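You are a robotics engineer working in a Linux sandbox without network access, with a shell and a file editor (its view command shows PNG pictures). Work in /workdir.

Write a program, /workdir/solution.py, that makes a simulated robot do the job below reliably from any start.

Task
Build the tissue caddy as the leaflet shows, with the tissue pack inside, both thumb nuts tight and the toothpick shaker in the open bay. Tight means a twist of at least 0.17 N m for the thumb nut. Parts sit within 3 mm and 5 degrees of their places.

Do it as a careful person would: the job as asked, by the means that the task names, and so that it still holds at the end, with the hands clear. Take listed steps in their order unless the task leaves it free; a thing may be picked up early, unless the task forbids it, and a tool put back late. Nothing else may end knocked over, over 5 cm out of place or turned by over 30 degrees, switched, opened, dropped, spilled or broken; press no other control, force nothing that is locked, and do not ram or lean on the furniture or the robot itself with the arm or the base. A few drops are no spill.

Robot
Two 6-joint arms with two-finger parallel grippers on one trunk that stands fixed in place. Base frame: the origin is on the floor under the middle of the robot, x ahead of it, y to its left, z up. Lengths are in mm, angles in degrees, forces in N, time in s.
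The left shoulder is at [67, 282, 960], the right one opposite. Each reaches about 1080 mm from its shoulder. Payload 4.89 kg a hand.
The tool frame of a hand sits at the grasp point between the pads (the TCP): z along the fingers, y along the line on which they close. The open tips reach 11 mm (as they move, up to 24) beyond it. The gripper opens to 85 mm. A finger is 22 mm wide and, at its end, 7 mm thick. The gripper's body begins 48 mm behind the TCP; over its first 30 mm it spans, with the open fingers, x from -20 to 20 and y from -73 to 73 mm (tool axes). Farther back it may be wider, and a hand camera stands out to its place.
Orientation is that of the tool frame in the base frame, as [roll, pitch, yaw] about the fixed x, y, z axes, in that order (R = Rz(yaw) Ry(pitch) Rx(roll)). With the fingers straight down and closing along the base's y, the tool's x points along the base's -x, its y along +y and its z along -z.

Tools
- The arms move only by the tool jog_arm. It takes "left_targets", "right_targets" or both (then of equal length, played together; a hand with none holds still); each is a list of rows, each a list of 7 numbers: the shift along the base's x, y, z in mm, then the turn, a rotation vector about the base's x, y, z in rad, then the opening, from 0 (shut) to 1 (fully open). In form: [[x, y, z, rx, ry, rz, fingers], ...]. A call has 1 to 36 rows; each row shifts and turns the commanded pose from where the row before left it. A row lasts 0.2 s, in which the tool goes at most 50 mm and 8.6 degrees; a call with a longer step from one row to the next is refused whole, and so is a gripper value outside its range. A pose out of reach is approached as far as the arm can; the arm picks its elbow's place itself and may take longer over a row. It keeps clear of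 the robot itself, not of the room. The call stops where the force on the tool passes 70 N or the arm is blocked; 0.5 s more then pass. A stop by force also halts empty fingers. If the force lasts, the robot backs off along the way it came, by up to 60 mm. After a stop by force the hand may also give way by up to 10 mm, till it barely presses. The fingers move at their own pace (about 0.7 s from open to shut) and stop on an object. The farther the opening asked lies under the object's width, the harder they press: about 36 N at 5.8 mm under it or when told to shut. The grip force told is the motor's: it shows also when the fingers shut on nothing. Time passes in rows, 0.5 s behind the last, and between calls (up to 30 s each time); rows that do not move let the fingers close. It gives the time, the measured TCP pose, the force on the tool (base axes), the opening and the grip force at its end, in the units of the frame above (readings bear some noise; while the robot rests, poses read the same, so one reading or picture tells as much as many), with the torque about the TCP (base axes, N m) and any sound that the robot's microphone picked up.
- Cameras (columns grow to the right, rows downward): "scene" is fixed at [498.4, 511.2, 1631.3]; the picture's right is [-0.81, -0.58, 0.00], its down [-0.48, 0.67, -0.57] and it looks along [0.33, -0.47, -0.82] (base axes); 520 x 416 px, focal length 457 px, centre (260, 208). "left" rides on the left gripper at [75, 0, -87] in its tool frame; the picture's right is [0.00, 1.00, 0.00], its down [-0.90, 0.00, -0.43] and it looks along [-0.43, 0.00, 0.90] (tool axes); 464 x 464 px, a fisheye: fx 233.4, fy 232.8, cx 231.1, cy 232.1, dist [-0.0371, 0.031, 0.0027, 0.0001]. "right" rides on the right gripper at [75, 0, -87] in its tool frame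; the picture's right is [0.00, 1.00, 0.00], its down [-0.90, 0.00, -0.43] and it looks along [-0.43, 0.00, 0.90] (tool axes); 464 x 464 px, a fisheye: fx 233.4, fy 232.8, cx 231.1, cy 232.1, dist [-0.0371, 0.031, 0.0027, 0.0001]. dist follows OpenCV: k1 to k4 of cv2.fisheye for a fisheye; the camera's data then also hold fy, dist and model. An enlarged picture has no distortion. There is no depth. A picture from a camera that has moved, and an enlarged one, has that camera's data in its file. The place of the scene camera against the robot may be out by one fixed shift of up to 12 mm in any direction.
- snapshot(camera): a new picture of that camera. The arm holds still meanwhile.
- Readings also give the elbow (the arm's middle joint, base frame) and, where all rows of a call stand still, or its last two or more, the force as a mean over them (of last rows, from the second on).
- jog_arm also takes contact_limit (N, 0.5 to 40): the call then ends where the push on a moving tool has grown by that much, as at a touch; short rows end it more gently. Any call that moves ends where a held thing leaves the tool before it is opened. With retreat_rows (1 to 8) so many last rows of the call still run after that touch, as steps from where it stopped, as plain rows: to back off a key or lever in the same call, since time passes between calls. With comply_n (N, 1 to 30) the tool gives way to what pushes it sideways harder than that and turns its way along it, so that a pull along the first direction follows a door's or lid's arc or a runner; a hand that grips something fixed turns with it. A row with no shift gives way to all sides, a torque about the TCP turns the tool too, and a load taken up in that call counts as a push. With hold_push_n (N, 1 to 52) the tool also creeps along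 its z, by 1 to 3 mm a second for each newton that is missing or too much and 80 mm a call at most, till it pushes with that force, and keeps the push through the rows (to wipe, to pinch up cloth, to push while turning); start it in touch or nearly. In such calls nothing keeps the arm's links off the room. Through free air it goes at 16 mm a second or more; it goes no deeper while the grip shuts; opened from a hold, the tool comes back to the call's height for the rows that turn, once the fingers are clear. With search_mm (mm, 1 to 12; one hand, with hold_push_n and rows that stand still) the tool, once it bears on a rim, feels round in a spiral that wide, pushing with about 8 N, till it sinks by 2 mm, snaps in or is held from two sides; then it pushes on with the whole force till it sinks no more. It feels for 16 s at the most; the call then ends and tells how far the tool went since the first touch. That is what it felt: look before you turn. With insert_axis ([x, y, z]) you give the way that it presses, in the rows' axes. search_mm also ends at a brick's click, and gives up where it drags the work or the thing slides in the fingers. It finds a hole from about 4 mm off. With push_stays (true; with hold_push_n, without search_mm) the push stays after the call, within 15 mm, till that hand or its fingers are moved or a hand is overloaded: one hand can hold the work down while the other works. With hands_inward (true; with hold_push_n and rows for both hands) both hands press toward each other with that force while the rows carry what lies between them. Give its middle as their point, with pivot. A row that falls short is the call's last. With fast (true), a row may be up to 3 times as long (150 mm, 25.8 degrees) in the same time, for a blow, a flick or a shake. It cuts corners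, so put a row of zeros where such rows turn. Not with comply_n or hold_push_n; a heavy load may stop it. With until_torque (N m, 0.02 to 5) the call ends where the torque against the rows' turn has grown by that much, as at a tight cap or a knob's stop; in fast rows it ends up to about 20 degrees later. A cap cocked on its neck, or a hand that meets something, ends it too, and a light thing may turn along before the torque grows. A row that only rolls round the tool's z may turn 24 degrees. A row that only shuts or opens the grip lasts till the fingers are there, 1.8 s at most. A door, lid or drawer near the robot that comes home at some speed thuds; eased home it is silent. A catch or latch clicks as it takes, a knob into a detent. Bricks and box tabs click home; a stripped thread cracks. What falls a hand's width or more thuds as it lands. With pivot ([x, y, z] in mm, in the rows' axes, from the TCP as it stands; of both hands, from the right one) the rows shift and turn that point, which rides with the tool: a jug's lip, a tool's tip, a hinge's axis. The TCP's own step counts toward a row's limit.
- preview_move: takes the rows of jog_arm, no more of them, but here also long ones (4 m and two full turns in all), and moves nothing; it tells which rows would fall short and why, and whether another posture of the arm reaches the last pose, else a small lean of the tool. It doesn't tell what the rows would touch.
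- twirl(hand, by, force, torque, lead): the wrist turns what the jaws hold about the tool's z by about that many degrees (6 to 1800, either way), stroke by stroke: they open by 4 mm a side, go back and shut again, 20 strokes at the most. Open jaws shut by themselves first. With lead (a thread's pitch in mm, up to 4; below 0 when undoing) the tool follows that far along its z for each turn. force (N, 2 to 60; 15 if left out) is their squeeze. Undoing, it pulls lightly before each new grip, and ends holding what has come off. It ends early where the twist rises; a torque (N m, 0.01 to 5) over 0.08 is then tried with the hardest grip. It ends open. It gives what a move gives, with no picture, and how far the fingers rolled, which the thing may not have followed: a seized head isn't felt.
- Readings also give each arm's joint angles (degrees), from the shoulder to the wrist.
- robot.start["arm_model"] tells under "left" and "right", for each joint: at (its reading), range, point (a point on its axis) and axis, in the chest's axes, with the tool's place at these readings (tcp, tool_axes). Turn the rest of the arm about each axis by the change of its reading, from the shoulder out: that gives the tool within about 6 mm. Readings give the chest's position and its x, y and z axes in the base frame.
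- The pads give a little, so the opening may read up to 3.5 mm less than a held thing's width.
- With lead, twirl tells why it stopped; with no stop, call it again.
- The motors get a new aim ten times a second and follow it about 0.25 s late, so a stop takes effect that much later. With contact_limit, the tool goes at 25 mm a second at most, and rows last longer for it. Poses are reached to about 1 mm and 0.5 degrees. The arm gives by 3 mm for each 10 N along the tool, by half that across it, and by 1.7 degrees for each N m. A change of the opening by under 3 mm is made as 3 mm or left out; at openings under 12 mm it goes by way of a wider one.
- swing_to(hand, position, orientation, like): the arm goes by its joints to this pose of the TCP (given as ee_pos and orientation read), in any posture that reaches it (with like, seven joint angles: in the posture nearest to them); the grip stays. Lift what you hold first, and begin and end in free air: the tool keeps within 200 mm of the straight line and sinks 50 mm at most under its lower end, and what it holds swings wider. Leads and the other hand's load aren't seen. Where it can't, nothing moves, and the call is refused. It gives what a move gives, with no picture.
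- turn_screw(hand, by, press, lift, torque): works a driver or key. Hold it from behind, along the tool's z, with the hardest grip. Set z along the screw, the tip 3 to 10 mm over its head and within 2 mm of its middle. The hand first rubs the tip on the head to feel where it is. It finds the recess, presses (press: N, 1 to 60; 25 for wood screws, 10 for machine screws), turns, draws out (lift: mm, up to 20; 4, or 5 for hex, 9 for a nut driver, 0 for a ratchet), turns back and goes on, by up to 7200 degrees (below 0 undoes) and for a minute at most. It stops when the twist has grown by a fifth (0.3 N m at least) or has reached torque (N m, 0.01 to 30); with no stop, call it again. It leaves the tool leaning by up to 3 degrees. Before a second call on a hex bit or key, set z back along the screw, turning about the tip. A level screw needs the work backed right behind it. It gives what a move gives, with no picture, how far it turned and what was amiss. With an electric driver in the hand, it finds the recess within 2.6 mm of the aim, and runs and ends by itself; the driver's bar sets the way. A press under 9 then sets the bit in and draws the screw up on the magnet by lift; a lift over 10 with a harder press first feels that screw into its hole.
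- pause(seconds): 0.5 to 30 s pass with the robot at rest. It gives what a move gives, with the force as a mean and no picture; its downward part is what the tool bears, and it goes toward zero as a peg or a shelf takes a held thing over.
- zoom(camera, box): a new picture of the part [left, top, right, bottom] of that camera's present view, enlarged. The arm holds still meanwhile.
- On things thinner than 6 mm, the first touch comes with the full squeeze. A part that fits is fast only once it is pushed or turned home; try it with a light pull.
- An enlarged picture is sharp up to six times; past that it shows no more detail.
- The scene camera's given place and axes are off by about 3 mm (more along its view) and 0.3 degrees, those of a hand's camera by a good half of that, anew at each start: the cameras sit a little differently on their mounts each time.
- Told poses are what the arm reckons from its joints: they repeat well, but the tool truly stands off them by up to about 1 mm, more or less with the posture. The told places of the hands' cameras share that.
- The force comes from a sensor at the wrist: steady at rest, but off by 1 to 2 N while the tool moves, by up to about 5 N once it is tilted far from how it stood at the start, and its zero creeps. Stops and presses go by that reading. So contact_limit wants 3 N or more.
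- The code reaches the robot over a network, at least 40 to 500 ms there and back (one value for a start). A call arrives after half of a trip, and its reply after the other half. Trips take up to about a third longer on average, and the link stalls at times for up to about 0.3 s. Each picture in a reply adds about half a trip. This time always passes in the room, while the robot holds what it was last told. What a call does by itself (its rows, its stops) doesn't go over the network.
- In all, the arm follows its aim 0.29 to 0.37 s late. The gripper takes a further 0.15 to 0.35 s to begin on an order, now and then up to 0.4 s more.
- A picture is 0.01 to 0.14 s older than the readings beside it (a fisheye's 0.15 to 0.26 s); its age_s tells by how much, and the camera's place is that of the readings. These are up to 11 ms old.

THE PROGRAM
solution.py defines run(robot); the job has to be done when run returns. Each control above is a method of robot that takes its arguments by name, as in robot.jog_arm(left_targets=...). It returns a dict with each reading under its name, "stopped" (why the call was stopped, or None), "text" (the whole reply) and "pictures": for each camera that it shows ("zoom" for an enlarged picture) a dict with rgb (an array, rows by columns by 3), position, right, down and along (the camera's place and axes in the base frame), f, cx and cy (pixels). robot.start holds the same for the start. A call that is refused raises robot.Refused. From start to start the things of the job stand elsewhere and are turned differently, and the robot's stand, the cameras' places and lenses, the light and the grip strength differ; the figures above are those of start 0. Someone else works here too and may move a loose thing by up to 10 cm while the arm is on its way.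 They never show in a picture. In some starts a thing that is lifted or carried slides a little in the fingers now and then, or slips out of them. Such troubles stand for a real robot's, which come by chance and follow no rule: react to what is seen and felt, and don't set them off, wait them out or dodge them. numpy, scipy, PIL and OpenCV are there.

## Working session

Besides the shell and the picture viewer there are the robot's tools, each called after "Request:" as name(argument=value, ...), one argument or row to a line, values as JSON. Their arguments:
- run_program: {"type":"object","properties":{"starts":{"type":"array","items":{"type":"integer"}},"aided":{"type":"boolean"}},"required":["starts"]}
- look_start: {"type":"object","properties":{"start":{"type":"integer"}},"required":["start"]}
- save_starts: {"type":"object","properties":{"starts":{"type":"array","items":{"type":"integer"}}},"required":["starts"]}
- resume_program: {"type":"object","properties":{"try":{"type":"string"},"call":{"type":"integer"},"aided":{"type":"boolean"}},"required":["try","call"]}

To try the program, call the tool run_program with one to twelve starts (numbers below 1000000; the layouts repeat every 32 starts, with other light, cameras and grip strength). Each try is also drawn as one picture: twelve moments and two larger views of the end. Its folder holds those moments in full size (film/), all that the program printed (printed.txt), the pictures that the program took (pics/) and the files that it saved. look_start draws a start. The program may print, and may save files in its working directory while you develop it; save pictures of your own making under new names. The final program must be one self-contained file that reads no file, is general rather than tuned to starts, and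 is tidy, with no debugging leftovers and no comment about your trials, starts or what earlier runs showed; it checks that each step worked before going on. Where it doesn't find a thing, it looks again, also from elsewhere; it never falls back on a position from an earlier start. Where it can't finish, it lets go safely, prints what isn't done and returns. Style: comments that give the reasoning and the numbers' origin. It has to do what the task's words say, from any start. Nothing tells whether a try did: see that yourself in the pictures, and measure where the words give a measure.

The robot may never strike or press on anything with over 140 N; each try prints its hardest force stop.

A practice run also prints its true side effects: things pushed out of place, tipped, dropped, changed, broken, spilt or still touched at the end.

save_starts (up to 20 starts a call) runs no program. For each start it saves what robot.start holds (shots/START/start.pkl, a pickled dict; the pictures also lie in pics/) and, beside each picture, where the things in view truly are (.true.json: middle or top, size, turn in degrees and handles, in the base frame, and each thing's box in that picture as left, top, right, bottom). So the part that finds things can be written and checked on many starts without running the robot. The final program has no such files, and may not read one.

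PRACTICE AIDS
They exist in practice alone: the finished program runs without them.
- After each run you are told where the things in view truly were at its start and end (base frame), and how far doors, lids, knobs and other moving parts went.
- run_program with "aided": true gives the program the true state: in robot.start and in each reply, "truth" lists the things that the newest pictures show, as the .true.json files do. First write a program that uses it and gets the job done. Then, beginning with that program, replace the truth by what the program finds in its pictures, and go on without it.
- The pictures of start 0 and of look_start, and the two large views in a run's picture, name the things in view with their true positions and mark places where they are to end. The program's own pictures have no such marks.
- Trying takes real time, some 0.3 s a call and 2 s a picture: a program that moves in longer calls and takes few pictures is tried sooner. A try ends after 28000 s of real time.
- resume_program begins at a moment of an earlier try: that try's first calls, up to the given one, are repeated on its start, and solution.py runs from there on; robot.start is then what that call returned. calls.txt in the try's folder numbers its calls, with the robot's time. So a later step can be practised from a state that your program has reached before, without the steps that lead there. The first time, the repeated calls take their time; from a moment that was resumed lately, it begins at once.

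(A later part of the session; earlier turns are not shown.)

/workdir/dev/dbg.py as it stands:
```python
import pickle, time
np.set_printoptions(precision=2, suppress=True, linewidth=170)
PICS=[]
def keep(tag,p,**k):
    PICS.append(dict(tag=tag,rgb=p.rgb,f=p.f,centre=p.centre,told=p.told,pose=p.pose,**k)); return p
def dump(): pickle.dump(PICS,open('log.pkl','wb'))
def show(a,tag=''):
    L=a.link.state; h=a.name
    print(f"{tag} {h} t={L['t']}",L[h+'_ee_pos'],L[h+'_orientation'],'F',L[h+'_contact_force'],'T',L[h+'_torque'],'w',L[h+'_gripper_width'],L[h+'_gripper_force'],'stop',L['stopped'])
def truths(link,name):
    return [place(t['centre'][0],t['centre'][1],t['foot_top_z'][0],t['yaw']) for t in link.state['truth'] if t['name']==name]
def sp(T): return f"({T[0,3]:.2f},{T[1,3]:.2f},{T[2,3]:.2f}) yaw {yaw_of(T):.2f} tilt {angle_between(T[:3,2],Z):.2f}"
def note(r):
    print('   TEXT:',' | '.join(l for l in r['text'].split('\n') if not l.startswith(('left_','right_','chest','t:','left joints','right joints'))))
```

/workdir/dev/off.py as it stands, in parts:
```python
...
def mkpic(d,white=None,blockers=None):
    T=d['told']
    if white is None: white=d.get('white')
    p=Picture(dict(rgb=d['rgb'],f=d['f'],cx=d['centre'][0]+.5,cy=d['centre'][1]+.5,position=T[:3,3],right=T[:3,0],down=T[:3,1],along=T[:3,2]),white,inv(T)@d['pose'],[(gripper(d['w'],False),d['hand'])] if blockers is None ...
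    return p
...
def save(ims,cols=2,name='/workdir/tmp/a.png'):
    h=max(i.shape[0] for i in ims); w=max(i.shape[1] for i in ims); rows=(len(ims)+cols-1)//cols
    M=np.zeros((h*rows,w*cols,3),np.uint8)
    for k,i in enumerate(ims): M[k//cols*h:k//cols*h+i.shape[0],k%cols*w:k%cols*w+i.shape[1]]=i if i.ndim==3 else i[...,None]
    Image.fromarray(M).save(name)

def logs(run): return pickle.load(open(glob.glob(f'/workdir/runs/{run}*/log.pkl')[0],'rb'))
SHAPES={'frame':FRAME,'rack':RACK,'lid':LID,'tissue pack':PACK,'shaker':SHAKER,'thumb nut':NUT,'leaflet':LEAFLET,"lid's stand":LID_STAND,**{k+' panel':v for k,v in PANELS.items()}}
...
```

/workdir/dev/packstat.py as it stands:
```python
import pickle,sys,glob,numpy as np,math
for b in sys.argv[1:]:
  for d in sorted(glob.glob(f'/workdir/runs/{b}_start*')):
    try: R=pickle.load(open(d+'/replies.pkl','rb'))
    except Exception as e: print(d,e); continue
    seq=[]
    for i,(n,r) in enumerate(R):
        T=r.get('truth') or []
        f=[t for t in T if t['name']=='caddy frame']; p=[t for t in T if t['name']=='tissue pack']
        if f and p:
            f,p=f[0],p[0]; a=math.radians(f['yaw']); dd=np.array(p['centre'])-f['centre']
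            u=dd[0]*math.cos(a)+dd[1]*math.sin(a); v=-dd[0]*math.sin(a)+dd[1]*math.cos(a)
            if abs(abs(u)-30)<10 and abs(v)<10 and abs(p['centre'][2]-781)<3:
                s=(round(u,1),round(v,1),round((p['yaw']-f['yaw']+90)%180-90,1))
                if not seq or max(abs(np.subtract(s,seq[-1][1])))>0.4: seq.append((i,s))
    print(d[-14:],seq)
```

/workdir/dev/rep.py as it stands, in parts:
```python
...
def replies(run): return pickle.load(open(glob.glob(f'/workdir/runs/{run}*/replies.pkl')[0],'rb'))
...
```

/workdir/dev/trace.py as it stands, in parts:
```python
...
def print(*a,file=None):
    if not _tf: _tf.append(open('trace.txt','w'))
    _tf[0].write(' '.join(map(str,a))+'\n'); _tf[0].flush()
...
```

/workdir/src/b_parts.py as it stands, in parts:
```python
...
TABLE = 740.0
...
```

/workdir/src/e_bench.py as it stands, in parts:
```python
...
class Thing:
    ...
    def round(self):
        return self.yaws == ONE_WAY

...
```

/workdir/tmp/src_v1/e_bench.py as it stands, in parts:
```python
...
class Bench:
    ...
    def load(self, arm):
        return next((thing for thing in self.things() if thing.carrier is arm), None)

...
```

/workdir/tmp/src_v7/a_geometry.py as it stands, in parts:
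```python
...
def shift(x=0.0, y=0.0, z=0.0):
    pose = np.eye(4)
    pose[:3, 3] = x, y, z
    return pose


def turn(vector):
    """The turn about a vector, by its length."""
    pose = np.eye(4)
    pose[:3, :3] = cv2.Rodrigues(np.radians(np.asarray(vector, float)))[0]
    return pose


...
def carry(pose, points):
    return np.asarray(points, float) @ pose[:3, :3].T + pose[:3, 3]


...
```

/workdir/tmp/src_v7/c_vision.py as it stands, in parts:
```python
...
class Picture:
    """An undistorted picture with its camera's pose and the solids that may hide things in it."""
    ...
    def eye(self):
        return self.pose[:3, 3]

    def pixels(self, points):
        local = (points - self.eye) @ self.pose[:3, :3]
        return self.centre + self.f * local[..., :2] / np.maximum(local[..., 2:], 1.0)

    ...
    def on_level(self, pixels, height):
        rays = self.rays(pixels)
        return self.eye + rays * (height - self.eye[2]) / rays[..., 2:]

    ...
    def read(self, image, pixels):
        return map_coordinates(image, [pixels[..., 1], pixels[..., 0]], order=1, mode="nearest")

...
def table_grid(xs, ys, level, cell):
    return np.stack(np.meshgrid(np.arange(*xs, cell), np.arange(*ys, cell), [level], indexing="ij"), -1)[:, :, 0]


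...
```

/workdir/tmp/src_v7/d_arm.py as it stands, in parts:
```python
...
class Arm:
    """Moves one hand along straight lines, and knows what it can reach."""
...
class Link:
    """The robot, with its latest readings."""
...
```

```bash
cd /workdir && python3 dev/packstat.py 034 033; sed -n 118,200p runs/034_start49/trace.txt | cut -c1-260
```

```text
s/034_start226 [(194, (np.float64(-30.9), np.float64(2.1), 0.0)), (323, (np.float64(-33.0), np.float64(2.0), 1.0)), (364, (np.float64(-33.0), np.float64(1.6), 0.0)), (367, (np.float64(-33.0), np.float64(0.6), 0.0)), (380, (np.float64(-33.0), np.float64(0.0), 1.0)), (390, (np.float64(-33.0), np.float64(0.2), 0.0)), (391, (np.float64(-32.0), np.float64(0.1), 0.0)), (460, (np.float64(-33.0), np.float64(1.2), 0.0)), (461, (np.float64(-33.0), np.float64(0.2), 0.0)), (463, (np.float64(-33.0), np.float64(1.2), 0.0)), (464, (np.float64(-32.0), np.float64(0.1), 0.0)), (470, (np.float64(-33.0), np.float64(0.2), 0.0))]
s/034_start231 [(187, (np.float64(-30.1), np.float64(1.4), 0.0)), (293, (np.float64(-29.1), np.float64(1.5), 0.0)), (295, (np.float64(-30.3), np.float64(2.4), 0.0)), (332, (np.float64(-30.1), np.float64(0.4), 0.0)), (333, (np.float64(-29.2), np.float64(1.5), 0.0)), (334, (np.float64(-29.2), np.float64(1.5), 1.0)), (341, (np.float64(-30.1), np.float64(0.4), 1.0)), (344, (np.float64(-30.1), np.float64(0.4), 0.0)), (359, (np.float64(-29.1), np.float64(1.0), 0.0)), (360, (np.float64(-30.1), np.float64(0.4), 1.0)), (361, (np.float64(-30.1), np.float64(0.9), 0.0)), (362, (np.float64(-29.1), np.float64(1.0), 0.0)), (372, (np.float64(-30.1), np.float64(-0.1), 0.0))]
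ns/034_start48 []
ns/034_start49 [(242, (np.float64(-30.1), np.float64(0.8), 1.0)), (358, (np.float64(-32.9), np.float64(5.4), -1.0)), (359, (np.float64(-32.0), np.float64(5.1), -1.0)), (397, (np.float64(-33.2), np.float64(4.5), 0.0)), (398, (np.float64(-32.3), np.float64(4.2), -1.0)), (399, (np.float64(-32.3), np.float64(4.2), 0.0)), (406, (np.float64(-33.2), np.float64(4.5), -1.0)), (409, (np.float64(-32.6), np.float64(3.2), -1.0)), (457, (np.float64(-33.3), np.float64(3.9), -1.0))]
ns/034_start50 [(205, (np.float64(-29.7), np.float64(-1.7), 0.0)), (227, (np.float64(-28.8), np.float64(-1.3), 0.0)), (317, (np.float64(-29.7), np.float64(-0.7), 0.0)), (318, (np.float64(-28.8), np.float64(-0.3), 0.0)), (358, (np.float64(-29.4), np.float64(-1.6), 1.0)), (395, (np.float64(-29.7), np.float64(-0.7), 1.0)), (398, (np.float64(-28.4), np.float64(-0.8), 0.0))]
ns/034_start51 []
ns/034_start52 [(194, (np.float64(-30.5), np.float64(-0.4), 0.0)), (196, (np.float64(-30.1), np.float64(-1.3), 0.0)), (338, (np.float64(-29.7), np.float64(-1.7), 1.0)), (381, (np.float64(-29.7), np.float64(-1.7), 0.0)), (382, (np.float64(-29.7), np.float64(-1.7), 1.0)), (420, (np.float64(-29.3), np.float64(-2.1), 0.0)), (421, (np.float64(-28.8), np.float64(-0.8), 0.0)), (422, (np.float64(-29.7), np.float64(-1.2), 0.0)), (428, (np.float64(-29.3), np.float64(-2.1), 0.0)), (431, (np.float64(-29.7), np.float64(-1.7), 1.0))]
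ns/034_start53 [(212, (np.float64(-29.5), np.float64(-1.0), 0.0)), (349, (np.float64(-29.5), np.float64(-0.5), 0.0)), (389, (np.float64(-29.0), np.float64(-1.8), 1.0)), (390, (np.float64(-29.4), np.float64(-2.7), 1.0)), (391, (np.float64(-29.9), np.float64(-1.4), 1.0)), (392, (np.float64(-29.0), np.float64(-1.8), 1.0)), (417, (np.float64(-29.0), np.float64(-1.8), 0.0)), (418, (np.float64(-29.9), np.float64(-1.4), 0.0)), (426, (np.float64(-29.0), np.float64(-1.8), 0.0))]
ns/033_start16 [(231, (np.float64(-29.5), np.float64(-1.0), 1.0)), (233, (np.float64(-30.5), np.float64(-0.6), 1.0)), (380, (np.float64(-29.5), np.float64(-1.0), 1.0)), (397, (np.float64(-29.2), np.float64(-0.1), 0.0)), (398, (np.float64(-29.5), np.float64(-1.0), 0.0)), (399, (np.float64(-29.2), np.float64(-0.1), 0.0)), (409, (np.float64(-30.1), np.float64(0.3), 0.0)), (427, (np.float64(-29.5), np.float64(-1.0), 0.0)), (428, (np.float64(-29.5), np.float64(-1.0), 1.0)), (429, (np.float64(-29.2), np.float64(-0.1), 1.0)), (430, (np.float64(-29.5), np.float64(-1.0), 1.0)), (436, (np.float64(-29.5), np.float64(-0.5), 0.0)), (439, (np.float64(-29.2), np.float64(0.4), 0.0))]
ns/033_start17 [(145, (np.float64(-31.3), np.float64(0.7), -1.0)), (266, (np.float64(-31.3), np.float64(0.2), 0.0)), (303, (np.float64(-30.4), np.float64(0.4), -1.0)), (305, (np.float64(-31.3), np.float64(0.7), 0.0)), (306, (np.float64(-31.3), np.float64(0.7), -1.0)), (315, (np.float64(-31.3), np.float64(0.7), 0.0)), (351, (np.float64(-30.4), np.float64(0.4), 0.0)), (353, (np.float64(-30.7), np.float64(-0.5), 0.0)), (354, (np.float64(-30.4), np.float64(0.4), 0.0)), (361, (np.float64(-31.6), np.float64(-0.2), 0.0)), (364, (np.float64(-31.3), np.float64(1.3), 0.0))]
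ns/033_start18 [(146, (np.float64(-30.0), np.float64(-1.6), 1.0)), (285, (np.float64(-29.2), np.float64(-1.0), 1.0)), (286, (np.float64(-29.8), np.float64(-0.2), 1.0)), (297, (np.float64(-30.6), np.float64(-0.9), 1.0)), (312, (np.float64(-30.0), np.float64(-1.6), 1.0)), (313, (np.float64(-30.6), np.float64(-0.9), 1.0)), (314, (np.float64(-30.0), np.float64(-1.6), 1.0)), (322, (np.float64(-30.6), np.float64(-0.9), 0.0)), (325, (np.float64(-30.6), np.float64(-0.9), 1.0))]
ns/033_start19 [(190, (np.float64(-30.0), np.float64(0.6), -1.0)), (363, (np.float64(-29.0), np.float64(1.0), 0.0)), (364, (np.float64(-30.0), np.float64(1.0), 0.0)), (365, (np.float64(-29.0), np.float64(1.0), 0.0)), (372, (np.float64(-30.0), np.float64(0.0), 0.0)), (375, (np.float64(-30.0), np.float64(1.0), 0.0)), (390, (np.float64(-30.0), np.float64(0.0), 0.0)), (392, (np.float64(-29.0), np.float64(0.0), 0.0)), (393, (np.float64(-30.0), np.float64(1.0), 0.0)), (400, (np.float64(-30.0), np.float64(0.0), 0.0))]
s/033_start193 [(184, (np.float64(-30.7), np.float64(-0.5), 1.0)), (335, (np.float64(-29.7), np.float64(0.3), 0.0)), (336, (np.float64(-29.7), np.float64(-0.2), 1.0)), (337, (np.float64(-30.7), np.float64(-0.5), 1.0)), (338, (np.float64(-29.7), np.float64(-0.2), 1.0)), (345, (np.float64(-30.7), np.float64(-0.5), 1.0)), (348, (np.float64(-29.7), np.float64(-0.2), 1.0)), (392, (np.float64(-30.7), np.float64(0.0), 0.0)), (393, (np.float64(-30.4), np.float64(-0.9), 0.0)), (401, (np.float64(-30.7), np.float64(0.0), 0.0)), (404, (np.float64(-30.7), np.float64(0.0), 1.0)), (407, (np.float64(-30.7), np.float64(0.0), 0.0))]
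s/033_start195 [(165, (np.float64(-30.4), np.float64(0.7), 0.0)), (343, (np.float64(-30.4), np.float64(0.7), 1.0)), (344, (np.float64(-29.5), np.float64(1.2), 0.0)), (345, (np.float64(-30.9), np.float64(-0.6), 1.0)), (346, (np.float64(-30.0), np.float64(-0.2), 1.0)), (347, (np.float64(-30.4), np.float64(0.7), 1.0)), (356, (np.float64(-30.0), np.float64(-0.2), 1.0)), (375, (np.float64(-30.4), np.float64(0.7), 1.0)), (381, (np.float64(-31.3), np.float64(0.3), 0.0)), (384, (np.float64(-30.4), np.float64(0.2), 1.0))]
s/033_start199 [(178, (np.float64(-31.1), np.float64(0.4), 1.0)), (260, (np.float64(-31.1), np.float64(0.4), 0.0)), (321, (np.float64(-31.1), np.float64(0.4), 1.0)), (322, (np.float64(-30.1), np.float64(1.4), 1.0)), (323, (np.float64(-31.1), np.float64(0.4), 1.0)), (330, (np.float64(-31.1), np.float64(1.4), 1.0)), (350, (np.float64(-31.1), np.float64(0.4), 1.0)), (352, (np.float64(-31.1), np.float64(1.9), 0.0)), (353, (np.float64(-31.1), np.float64(0.9), 0.0))]
ns/033_start20 [(170, (np.float64(-29.7), np.float64(0.3), 0.0)), (304, (np.float64(-30.2), np.float64(1.2), 0.0)), (305, (np.float64(-29.7), np.float64(-0.2), 1.0)), (306, (np.float64(-30.2), np.float64(0.6), 1.0)), (307, (np.float64(-30.2), np.float64(1.2), 0.0)), (308, (np.float64(-28.8), np.float64(0.3), 1.0)), (314, (np.float64(-30.2), np.float64(0.6), 1.0)), (317, (np.float64(-28.8), np.float64(0.9), 0.0)), (332, (np.float64(-29.7), np.float64(-0.2), 1.0)), (333, (np.float64(-28.8), np.float64(0.9), 0.0)), (334, (np.float64(-28.8), np.float64(0.3), 1.0)), (335, (np.float64(-30.2), np.float64(1.2), 0.0)), (336, (np.float64(-30.2), np.float64(0.6), 1.0)), (342, (np.float64(-29.7), np.float64(0.3), 0.0)), (345, (np.float64(-28.8), np.float64(0.3), 0.0))]
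s/033_start200 [(169, (np.float64(-30.0), np.float64(0.0), 1.0)), (315, (np.float64(-30.0), np.float64(0.5), 0.0)), (316, (np.float64(-30.0), np.float64(-0.5), 1.0)), (317, (np.float64(-30.0), np.float64(0.5), 1.0)), (327, (np.float64(-30.0), np.float64(1.0), 0.0)), (330, (np.float64(-30.0), np.float64(0.0), 0.0)), (345, (np.float64(-30.0), np.float64(1.0), 0.0)), (347, (np.float64(-30.0), np.float64(0.0), 0.0)), (348, (np.float64(-30.0), np.float64(1.0), 0.0)), (349, (np.float64(-30.0), np.float64(0.0), 0.0)), (358, (np.float64(-31.0), np.float64(1.0), 0.0))]
s/033_start202 [(151, (np.float64(-31.6), np.float64(0.3), 1.0)), (296, (np.float64(-31.3), np.float64(1.8), 0.0)), (297, (np.float64(-31.6), np.float64(0.3), 1.0)), (298, (np.float64(-31.6), np.float64(0.9), 0.0)), (299, (np.float64(-31.3), np.float64(1.8), 0.0)), (309, (np.float64(-31.6), np.float64(0.3), 1.0)), (322, (np.float64(-31.3), np.float64(1.3), 1.0)), (324, (np.float64(-31.3), np.float64(1.3), 0.0)), (325, (np.float64(-31.6), np.float64(0.3), 0.0)), (335, (np.float64(-31.6), np.float64(-0.2), 1.0))]
s/033_start205 [(147, (np.float64(-30.4), np.float64(-0.2), 0.0)), (298, (np.float64(-29.5), np.float64(-0.7), -1.0)), (299, (np.float64(-30.0), np.float64(0.7), 0.0)), (301, (np.float64(-30.4), np.float64(-0.2), 0.0)), (307, (np.float64(-30.0), np.float64(0.7), 0.0)), (310, (np.float64(-30.0), np.float64(0.2), 0.0)), (330, (np.float64(-30.0), np.float64(0.7), -1.0)), (337, (np.float64(-30.0), np.float64(0.2), 0.0))]
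ns/033_start21 [(190, (np.float64(-28.2), np.float64(1.5), 0.0)), (328, (np.float64(-28.2), np.float64(1.0), 0.0)), (330, (np.float64(-29.1), np.float64(1.4), 0.0)), (332, (np.float64(-28.2), np.float64(1.0), 0.0)), (338, (np.float64(-29.1), np.float64(1.4), 0.0)), (341, (np.float64(-29.1), np.float64(0.9), 0.0)), (358, (np.float64(-29.1), np.float64(1.4), 0.0)), (359, (np.float64(-28.2), np.float64(1.0), 0.0)), (360, (np.float64(-29.1), np.float64(1.4), 0.0)), (361, (np.float64(-28.2), np.float64(1.0), 0.0)), (367, (np.float64(-29.1), np.float64(1.4), 0.0)), (370, (np.float64(-28.2), np.float64(1.0), 0.0)), (373, (np.float64(-28.6), np.float64(0.1), 0.0))]
      best pine92 p[48, 49] 0.94 n62 d [1.7  0.51 0.35 0.47 0.18 0.09]
   found (844.69,27.69,756.20) yaw -72.66 tilt 0.00
[149 318s] fit tissue pack 
[149 318s] stand_up tissue pack
   tipping right (-106.10728293491248, array([-35.45,  10.24,   0.  ])) to (698.34,-441.87,804.00) yaw -105.00 tilt 90.00
      best blue131 p[50] 0.78 n78 d [-1.68 -2.19 -1.64 -0.    0.02 -0.18]
  [155 334s] opening 43.0 right [724.2, -439.3, 783.6] [-179.9, 36.9, 74.0] F [-2.8, -0.6, 0.9] T [0.08, -0.31, 0.18] w 49.9 19.5
    [157 339s] jog_arm >> the right forearm leant on something, up to 75 N | hardest press of base, trunk or arm so far: 68 N | stops so far: 1 | stopped in row 12 (right hand): the arm was blocked (forearm on something outside); the commanded pose is now the 
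trying again: the right arm was stopped: stopped in row 12 (right hand): the arm was blocked (forearm on something outside); the commanded pose is now the measured one
[157 339s] recover 
[158 342s] find_again frame
      best walnut273 p[51, 52] 0.89 n391 d [ 2.33  0.28  0.03 -0.   -0.02 -0.13]
      best walnut273 p[51, 52] 0.89 n391 d [-14.02 -10.87   0.03  -0.    -0.02  -0.85]
   found (745.02,-3.88,740.00) yaw 17.22 tilt 0.00
[163 356s] put_away right tissue pack
    [166 366s] jog_arm >> hardest press of base, trunk or arm so far: 68 N | stops so far: 1 | stopped in row 10 (right hand): TOUCH
  [166 366s] lower right 29.0 -> 26.1 right [686.3, -440.3, 783.6] [-180.0, 37.0, -179.9] F [1.3, 0.6, -1.9] T [-0.01, -0.01, 0.02] w 49.9 19.8
  [167 368s] opening 66.0 right [686.3, -440.3, 783.6] [-180.0, 37.0, -179.8] F [1.1, 0.3, -2.6] T [0.0, -0.03, 0.05] w 66.0 0.0
[169 370s] find_again tissue pack
      best blue131 p[53, 54] 0.89 n178 d [-3.4   0.24 -0.42  0.01 -0.   -0.02]
      best blue131 p[53, 54] 0.23 n47 d [  8.46 -32.69   0.16  -0.    -0.    16.03]
      best blue131 p[53, 54] 0.86 n173 d [-3.36  0.27 -1.31  1.3  -0.25 -0.08]
      best blue131 p[53, 54] 0.23 n47 d [  8.13 -32.37   0.96  -1.8   -0.43  15.35]
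   found (695.19,-464.76,768.00) yaw -179.99 tilt 90.00
[173 380s] fit tissue pack 
[173 380s] stand_up tissue pack
   tipping right (0.01228253752044043, array([  0.01, -36.9 ,   0.  ])) to (695.19,-464.76,804.00) yaw -179.97 tilt 90.00
      best blue131 p[55] 1.00 n100 d [ 2.89 -0.91 -2.09 -0.06 -0.01  0.11]
  [178 390s] opening 43.0 right [685.9, -440.5, 783.0] [179.7, 36.6, -179.9] F [0.9, 0.4, -2.9] T [-0.01, -0.05, 0.04] w 49.9 19.1
    [181 398s] jog_arm >> hardest press of base, trunk or arm so far: 68 N | stops so far: 1 | stopped in row 10 (right hand): TOUCH
  [181 398s] lower right 29.0 -> 28.7 right [710.2, -439.2, 811.2] [179.9, -53.4, -179.6] F [-1.0, -0.4, 4.6] T [0.06, -0.67, -0.06] w 49.9 19.3
  [182 400s] opening 66.0 right [710.2, -439.1, 811.3] [179.9, -53.4, -179.6] F [-1.2, -0.6, 4.2] T [0.04, -0.68, -0.07] w 66.0 0.0
[184 402s] find_again tissue pack
      !! truth tissue pack [ 695. -440.  801.] yaw 104.0 tilt 90 off [-0.19 -0.24  0.  ] 14
      best blue131 p[56, 57] 0.87 n174 d [ 0.09  0.66 -0.55  0.01 -0.03  3.12]
      best blue131 p[56, 57] 0.15 n30 d [-23.46  -0.41   0.05  -0.     0.     9.4 ]
      best blue131 p[56, 57] 0.90 n180 d [ 0.11  0.65 -1.02  0.22 -0.38  2.96]
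      best blue131 p[56, 57] 0.17 n33 d [-19.45   4.45   5.12 -10.17  -2.07   1.14]
   found (695.29,-464.09,801.00) yaw 12.94 tilt 90.00
   tipping right (-86.87099430081936, array([-36.84,  -2.01,   0.  ])) to (693.92,-439.13,743.00) yaw -86.87 tilt 0.00
      best blue131 p[58] 0.50 n50 d [-3.1  -1.57  0.49  0.01  0.02 -5.36]
  [193 425s] opening 49.0 right [694.0, -426.3, 820.4] [-179.7, 37.0, 88.3] F [-2.5, -0.7, 1.9] T [0.03, -0.17, 0.17] w 60.8 23.9
    [195 430s] jog_arm >> the right forearm leant on something, up to 57 N | hardest press of base, trunk or arm so far: 68 N | stops so far: 2 | stopped in row 11 (right hand): the arm was blocked (forearm on something outside); the commanded pose is now the 
trying again: the right arm was stopped: stopped in row 11 (right hand): the arm was blocked (forearm on something outside); the commanded pose is now the measured one
[195 430s] recover 
[196 433s] find_again frame
    [197 434s] jog_arm >> the right forearm leant on something, up to 31 N | hardest press of base, trunk or arm so far: 68 N | stops so far: 3 | stopped in row 3 (right hand): the arm was blocked; the commanded pose is now the measured one
trying again: the right arm was stopped: stopped in row 3 (right hand): the arm was blocked; the commanded pose is now the measured one
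[197 434s] recover 
[197 434s] find_again frame
      best walnut273 p[59, 60] 0.89 n389 d [-0.2  -0.03 -0.19 -0.01 -0.02  0.  ]
      best walnut273 p[59, 60] 0.89 n389 d [-14.24 -10.9   -0.19  -0.01  -0.02  -0.85]
   found (744.80,-3.90,740.00) yaw 17.22 tilt 0.00
[202 448s] put_away right tissue pack
    [205 458s] jog_arm >> hardest press of base, trunk or arm so far: 68 N | stops so far: 3 | stopped in row 10 (right hand): TOUCH
  [205 458s] lower right 29.0 -> 23.6 right [697.7, -440.2, 822.6] [179.8, 37.2, 179.6] F [1.5, 0.3, -3.1] T [0.02, 0.01, 0.02] w 57.1 23.8
  [206 459s] opening 72.0 right [697.8, -440.2, 822.6] [179.9, 36.7, 179.7] F [1.3, 0.4, -2.3] T [0.0, 0.03, 0.0] w 72.5 0.1
[208 462s] find_again tissue pack
      !! truth tissue pack [ 715. -440.  801.] yaw -9.0 tilt 90 off [3.52 0.   0.  ] -9
      best blue131 p[61, 62] 0.83 n166 d [ 2.46  1.84  0.04  0.01 -0.03  4.86]
      best blue131 p[61, 62] 0.65 n129 d [27.28 -0.82 -0.02  0.02 -0.01 12.91]
      best blue131 p[61, 62] 0.83 n167 d [ 2.44  1.71  0.35  0.13 -0.44  4.57]
      best blue131 p[61, 62] 0.66 n131 d [27.42 -0.78 -1.29  0.51 -0.13 13.1 ]
   found (738.94,-438.32,801.00) yaw -160.24 tilt 90.00
[212 471s] fit tissue pack 
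[212 471s] stand_up tissue pack
   tipping right (4.495427092616496, array([  2.89, -36.79,   0.  ])) to (714.02,-440.28,743.00) yaw 4.50 tilt 0.00
      best blue131 p[63] 0.85 n85 d [ 2.18 -0.89 -1.18  0.03  0.01 -2.51]
  [217 481s] opening 49.0 right [701.0, -440.9, 820.4] [-179.9, 37.1, -178.3] F [1.2, 0.7, -2.5] T [-0.04, -0.01, 0.01] w 56.4 19.2
    [220 488s] jog_arm >> hardest press of base, trunk or arm so far: 68 N | stops so far: 3 | stopped in row 9 (right hand): TOUCH
  [220 488s] lower right 29.0 -> 21.6 right [733.5, -439.2, 784.7] [-180.0, -53.0, -175.6] F [-1.4, -0.8, 4.3] T [0.11, -0.66, -0.13] w 55.9 19.5
  [221 490s] opening 72.0 right [733.5, -439.2, 784.7] [-180.0, -53.0, -175.6] F [-1.5, -1.2, 3.9] T [0.12, -0.66, -0.16] w 72.5 0.0
[223 492s] find_again tissue pack
      best blue131 p[64, 65] 0.97 n194 d [-0.57 -0.31 -0.43 -0.    0.   -0.12]
      best blue131 p[64, 65] 0.20 n40 d [23.17  0.84  0.21  0.01  0.   -0.04]
      best blue131 p[64, 65] 0.96 n193 d [-0.6  -0.77 -0.65 -0.92  0.06 -0.16]
      best blue131 p[64, 65] 0.21 n43 d [18.5  -1.43  4.98  3.9  -9.61  1.72]
   found (713.45,-440.59,740.00) yaw 4.37 tilt 0.00
   grasp tissue pack   66.0   right [ 713.45 -440.59  781.07] (4.37269211113875, array([-0.,  0.,  0.])) goal (716.15,-12.79,756.00) yaw 17.22 tilt 0.00
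      best blue131 p[66] 0.88 n88 d [-0.03 -0.53 -1.27 -0.    0.04 -0.08]
  [232 513s] opening 49.0 right [713.9, -441.0, 781.1] [179.8, 0.3, -175.9] F [0.5, -0.3, 0.1] T [0.07, 0.08, 0.03] w 55.9 19.4
      best blue131 p[67] 0.66 n42 d [ 0.35  0.04 -0.    0.    0.   -1.03]
      best blue131 p[69, 68] 0.55 n82 d [-0.41 -0.21  1.03 -0.   -0.16  0.  ]
```

```bash
cd /workdir && ls runs/034_start49 runs/034_start49/film | head -40; python3 - <<'E'
import pickle,numpy as np
R=pickle.load(open('runs/034_start49/replies.pkl','rb'))
for i in (154,155,156,157,192,193,194,195,196,197):
    n,r=R[i]
    print(i+1,n,r.get('right_ee_pos'),r.get('right_orientation'),r.get('right_joint angles'),r.get('right_elbow'),r.get('stopped'))
print(R[156][1]['text'])
E
```

```text
runs/034_start49:
calls.txt
film
film.png
log.pkl
pics
printed.txt
replies.pkl
solution.py
trace.txt

runs/034_start49/film:
00_0s.png
01_49s.png
02_90s.png
03_139s.png
04_202s.png
05_288s.png
06_400s.png
07_559s.png
08_771s.png
09_942s.png
10_1125s.png
11_1336s.png
155 jog_arm [724.3, -439.4, 783.3] [-179.9, 36.9, 74.0] [-1.1, 46.4, 0.0, 84.5, 119.9, 125.4, 108.5] [367.9, -418.9, 1253.0] None
156 jog_arm [724.2, -439.3, 783.6] [-179.9, 36.9, 74.0] [-1.1, 46.4, 0.0, 84.5, 119.9, 125.4, 108.5] [367.9, -418.9, 1253.0] None
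157 jog_arm [723.9, -439.3, 807.7] [-179.9, 36.9, 74.0] [-1.1, 44.3, 0.0, 84.2, 117.4, 125.4, 108.5] [357.1, -419.0, 1263.8] None
158 jog_arm [719.1, -436.9, 831.7] [-179.8, -31.3, 74.2] [-24.5, 34.0, 0.0, 98.3, 126.8, 59.1, 79.7] [279.0, -511.9, 1312.0] stopped in row 12 (right hand): the arm was blocked (forearm on something outside); the commanded pose is now the measured one
193 jog_arm [694.2, -426.3, 820.1] [-179.8, 36.9, 87.7] [0.4, 38.3, 0.0, 96.5, 132.5, 126.9, 93.5] [323.1, -411.0, 1292.9] None
194 jog_arm [694.0, -426.3, 820.4] [-179.7, 37.0, 88.3] [0.5, 38.2, 0.0, 96.6, 132.9, 126.9, 92.9] [322.9, -411.0, 1294.0] None
195 jog_arm [694.0, -426.3, 844.1] [-179.8, 36.9, 88.2] [0.4, 36.0, 0.0, 96.2, 130.3, 126.9, 92.9] [309.1, -411.1, 1303.9] None
196 jog_arm [694.2, -446.1, 816.9] [-178.1, -29.8, 91.5] [-24.5, 36.0, 0.0, 93.6, 113.7, 64.4, 59.9] [290.1, -517.2, 1304.0] stopped in row 11 (right hand): the arm was blocked (forearm on something outside); the commanded pose is now the measured one
197 jog_arm [693.7, -445.7, 928.5] [-178.0, -29.8, 91.5] [-24.4, 27.9, 0.0, 87.8, 99.7, 64.4, 59.9] [244.0, -496.0, 1335.9] None
198 jog_arm [693.6, -446.2, 944.1] [-178.2, -29.6, 91.5] [-24.4, 26.8, 0.0, 86.9, 98.1, 64.5, 60.0] [238.1, -492.9, 1339.2] stopped in row 3 (right hand): the arm was blocked; the commanded pose is now the measured one
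t: 335.2
left_ee_pos: [520.1, 399.7, 999.7]
left_orientation: [-180.0, 0.2, -179.8]
left_contact_force: [0.0, -0.3, 0.0]
left_torque: [0.07, 0.0, -0.01]
left_gripper_width: 85.2
left_gripper_force: 0.0
left_joint angles: [-14.4, -3.4, 0.0, 114.8, 111.6, 90.0, -14.2]
left_elbow: [37.0, 406.9, 1383.9]
right_ee_pos: [723.9, -439.3, 807.7]
right_orientation: [-179.9, 36.9, 74.0]
right_contact_force: [-2.0, -1.0, 0.1]
right_torque: [0.11, -0.26, 0.1]
right_gripper_width: 49.9
right_gripper_force: 19.3
right_joint angles: [-1.1, 44.3, 0.0, 84.2, 117.4, 125.4, 108.5]
right_elbow: [357.1, -419.0, 1263.8]
right joints allow a turn about the tool's z of: [60.0, -280.0]
chest position: [-0.0, -0.2, 959.8]
chest axes: [[1.0, 0.0, 0.0], [0.0, 1.0, 0.0], [0.0, 0.0, 1.0]]
```

View /workdir/runs/034_start49/film/06_400s.png

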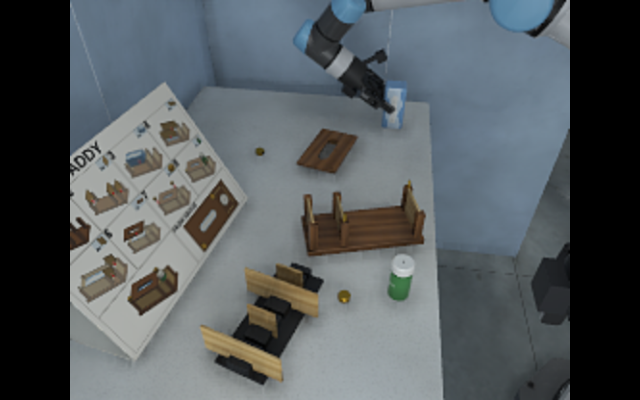

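View /workdir/start0/pics/000_scene.png

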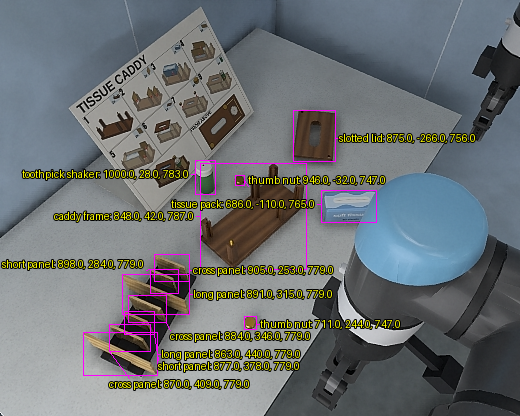

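```bash
cd /workdir && ls shots | head -50 | tr '\n' ' '; cat > tmp/w.py <<'E'
exec(open('/workdir/dev/off.py').read())
import json
S=pickle.load(open('shots/0/start.pkl','rb')) if glob.glob('shots/0') else None
class R: start=S
link=Link(R); a=Arm(link,'right')
print(a.base,a.offset,a.span,a.wrist,a.hand)
m=S['arm_model']['right']; print(np.round(m['point']),np.round(m['axis'],2),m['at'],m['tcp'])
def fk(q):
    T=np.eye(4); out=[]
    for p,ax,at,qq in zip(m['point'],m['axis'],m['at'],q):
        out.append(carry(T,p)+S['chest position'])
        T=T@shift(*p)@turn(np.array(ax)*(qq-at))@shift(*-np.array(p))
    return np.array(out+[carry(T,m['tcp'])+S['chest position']])
for q in ([-24.5, 34.0, 0.0, 98.3, 126.8, 59.1, 79.7],[-24.5, 36.0, 0.0, 93.6, 113.7, 64.4, 59.9],[-24.4, 26.8, 0.0, 86.9, 98.1, 64.5, 60.0]): print(fk(q).round())
p=Picture(S['pictures']['scene'],0.)
print(p.on_level([[261,29],[460,113]],740))
ims=[]
for d in sorted(glob.glob('shots/*'),key=lambda s:int(s.split('/')[1]))[:16]:
    s=pickle.load(open(d+'/start.pkl','rb')); ims.append(cv2.resize(s['pictures']['scene']['rgb'],None,fx=.7,fy=.7,interpolation=cv2.INTER_AREA))
save(ims,cols=4)
E
python3 tmp/w.py
```

```text
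0 1 10 11 12 13 14 15 2 3 32 33 34 35 4 5 6 7 8 9 [  59.9 -420.   960.1] 134.07304 816.9524810915148 100.01729828080921 242.03617999999997
[[  60. -420.    0.]
 [  37. -284.    0.]
 [  37. -284.    0.]
 [  66. -412.  425.]
 [ 443. -349.  338.]
 [ 422. -224.  338.]
 [ 521. -207.  238.]] [[ 0.    0.    1.  ]
 [-0.16  0.99  0.  ]
 [ 0.    0.    0.  ]
 [-0.16  0.99  0.  ]
 [ 0.16 -0.99  0.  ]
 [-0.99 -0.16  0.  ]
 [-0.    0.   -1.  ]] [9.48, 0.99, 0.0, 101.76, 102.74, 89.97, 9.54] [520.9, -207.1, 96.4]
[[  60. -420.  960.]
 [ 117. -294.  960.]
 [ 117. -294.  960.]
 [ 279. -512. 1312.]
 [ 543. -632. 1049.]
 [ 596. -517. 1049.]
 [ 700. -508.  954.]
 [ 719. -437.  832.]]
[[  60. -420.  960.]
 [ 117. -294.  960.]
 [ 117. -294.  960.]
 [ 290. -517. 1304.]
 [ 565. -642. 1054.]
 [ 618. -527. 1054.]
 [ 701. -517.  940.]
 [ 694. -447.  817.]]
[[  60. -420.  960.]
 [ 117. -294.  960.]
 [ 117. -294.  960.]
 [ 237. -493. 1339.]
 [ 564. -641. 1182.]
 [ 617. -525. 1182.]
 [ 700. -516. 1068.]
 [ 694. -446.  945.]]
[[1274.8  -576.96  740.  ]
 [ 596.39 -581.21  740.  ]]
```

View /workdir/tmp/a.png

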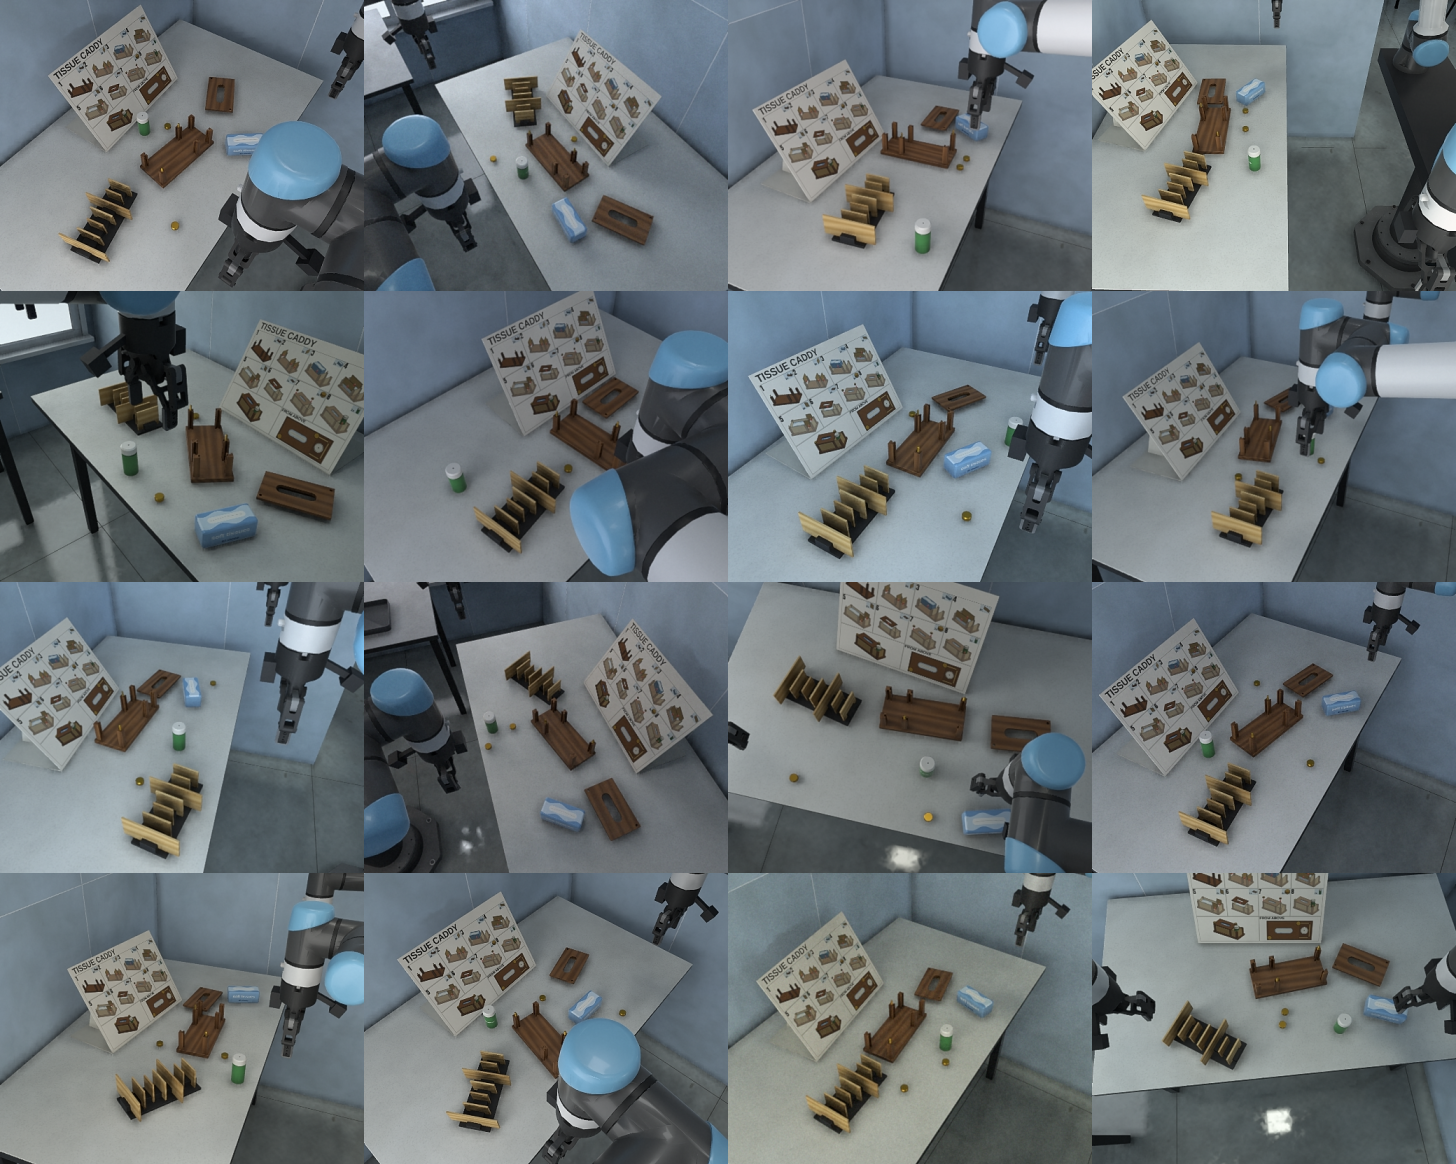

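```bash
cd /workdir && cat > tmp/w.py <<'E'
exec(open('/workdir/dev/off.py').read())
ims=[]
for d in sorted(glob.glob('shots/*'),key=lambda s:int(s.split('/')[1]))[:20]:
    s=pickle.load(open(d+'/start.pkl','rb')); p=Picture(s['pictures']['scene'],0.)
    g=table_grid((520,1400),(-800,800),TABLE,5); px=p.pixels(g)
    im=cv2.remap(p.rgb,px[...,0].astype(np.float32),px[...,1].astype(np.float32),cv2.INTER_LINEAR).copy()
    im[::4,(800-580)//5]=(255,0,0); im[::4,(800+580)//5]=(255,0,0)
    ims.append(im[::-1,::-1])
save(ims,cols=4)
S=pickle.load(open('shots/0/start.pkl','rb')); m=S['arm_model']['right']
def fk(q):
    T=np.eye(4); out=[]
    for p,ax,at,qq in zip(m['point'],m['axis'],m['at'],q):
        out.append(carry(T,p)+S['chest position'])
        T=T@shift(*p)@turn(np.array(ax)*(qq-at))@shift(*-np.array(p))
    return np.array(out)
for b in ('031','032','033','034'):
  o=[]
  for d in sorted(glob.glob(f'runs/{b}_start*')):
    R=pickle.load(open(d+'/replies.pkl','rb'))
    ys=[(fk(r['right_joint angles'])[4,1],i) for i,(n,r) in enumerate(R) if 'right_joint angles' in r]
    o.append(f"{d.split('start')[1]}:{min(ys)[0]:.0f}@{min(ys)[1]}")
  print(b,*o)
E
python3 tmp/w.py; grep -l "leant on" runs/*/trace.txt
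```

```text
031 128:-500@177 129:-527@140 130:-499@134 131:-499@21 132:-543@139 133:-532@69 134:-536@144 135:-500@91 136:-572@148 137:-499@12 138:-504@154 141:-533@268
032 137:-499@120 160:-499@271 161:-500@7 162:-500@194 163:-499@184 164:-543@159 165:-531@69 166:-533@136 171:-500@177 172:-516@173 174:-499@263 175:-500@119
033 16:-608@61 17:-499@90 18:-562@134 19:-580@111 193:-533@151 195:-499@65 199:-500@112 20:-500@94 200:-574@135 202:-500@169 205:-499@70 21:-588@344
034 226:-500@106 231:-501@89 48:-611@244 49:-642@195 50:-615@185 51:-627@72 52:-621@166 53:-585@408
runs/034_start49/trace.txt
```

View /workdir/tmp/a.png

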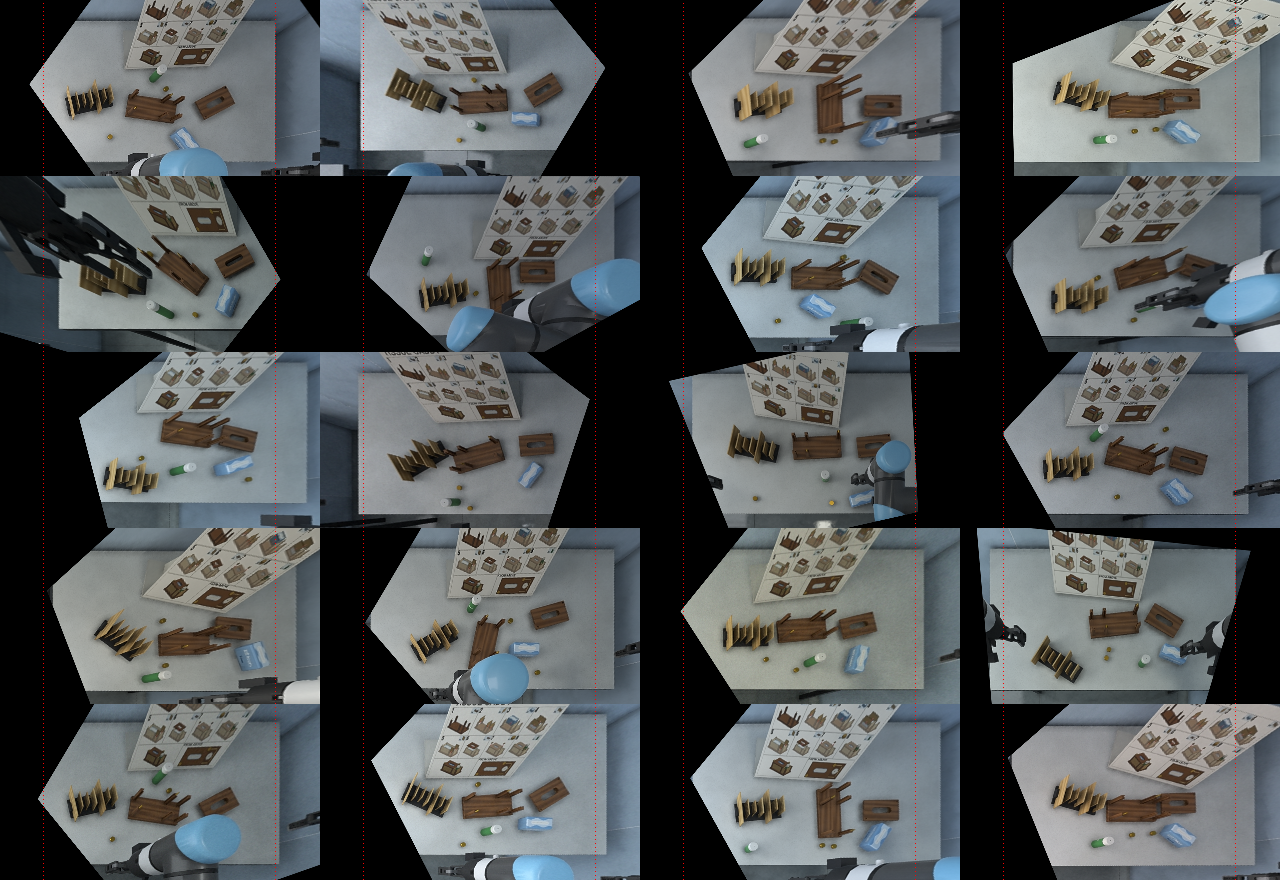

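```bash
cd /workdir && cat > tmp/w.py <<'E'
exec(open('/workdir/dev/off.py').read())
ims=[]
for d in sorted(glob.glob('runs/033_start*'))+sorted(glob.glob('runs/034_start49*')):
    L=pickle.load(open(d+'/log.pkl','rb'))
    g=table_grid((520,1100),(-800,800),TABLE,4); im=0
    for k in (0,1):
        p=mkpic(L[k]); px=p.pixels(g)
        a=cv2.remap(p.rgb,px[...,0].astype(np.float32),px[...,1].astype(np.float32),cv2.INTER_LINEAR).copy()
        im=im+a*((g[...,1:2]>0)==(k==0))
    im=im.astype(np.uint8)
    im[::4,(800-580)//4]=(255,0,0); im[::4,(800+580)//4]=(255,0,0)
    im=im[::-1,::-1].copy(); cv2.putText(im,d.split('start')[1],(150,15),0,.5,(255,0,0))
    ims.append(im)
save(ims,cols=3)
E
python3 tmp/w.py
```

```text
(no output)
```

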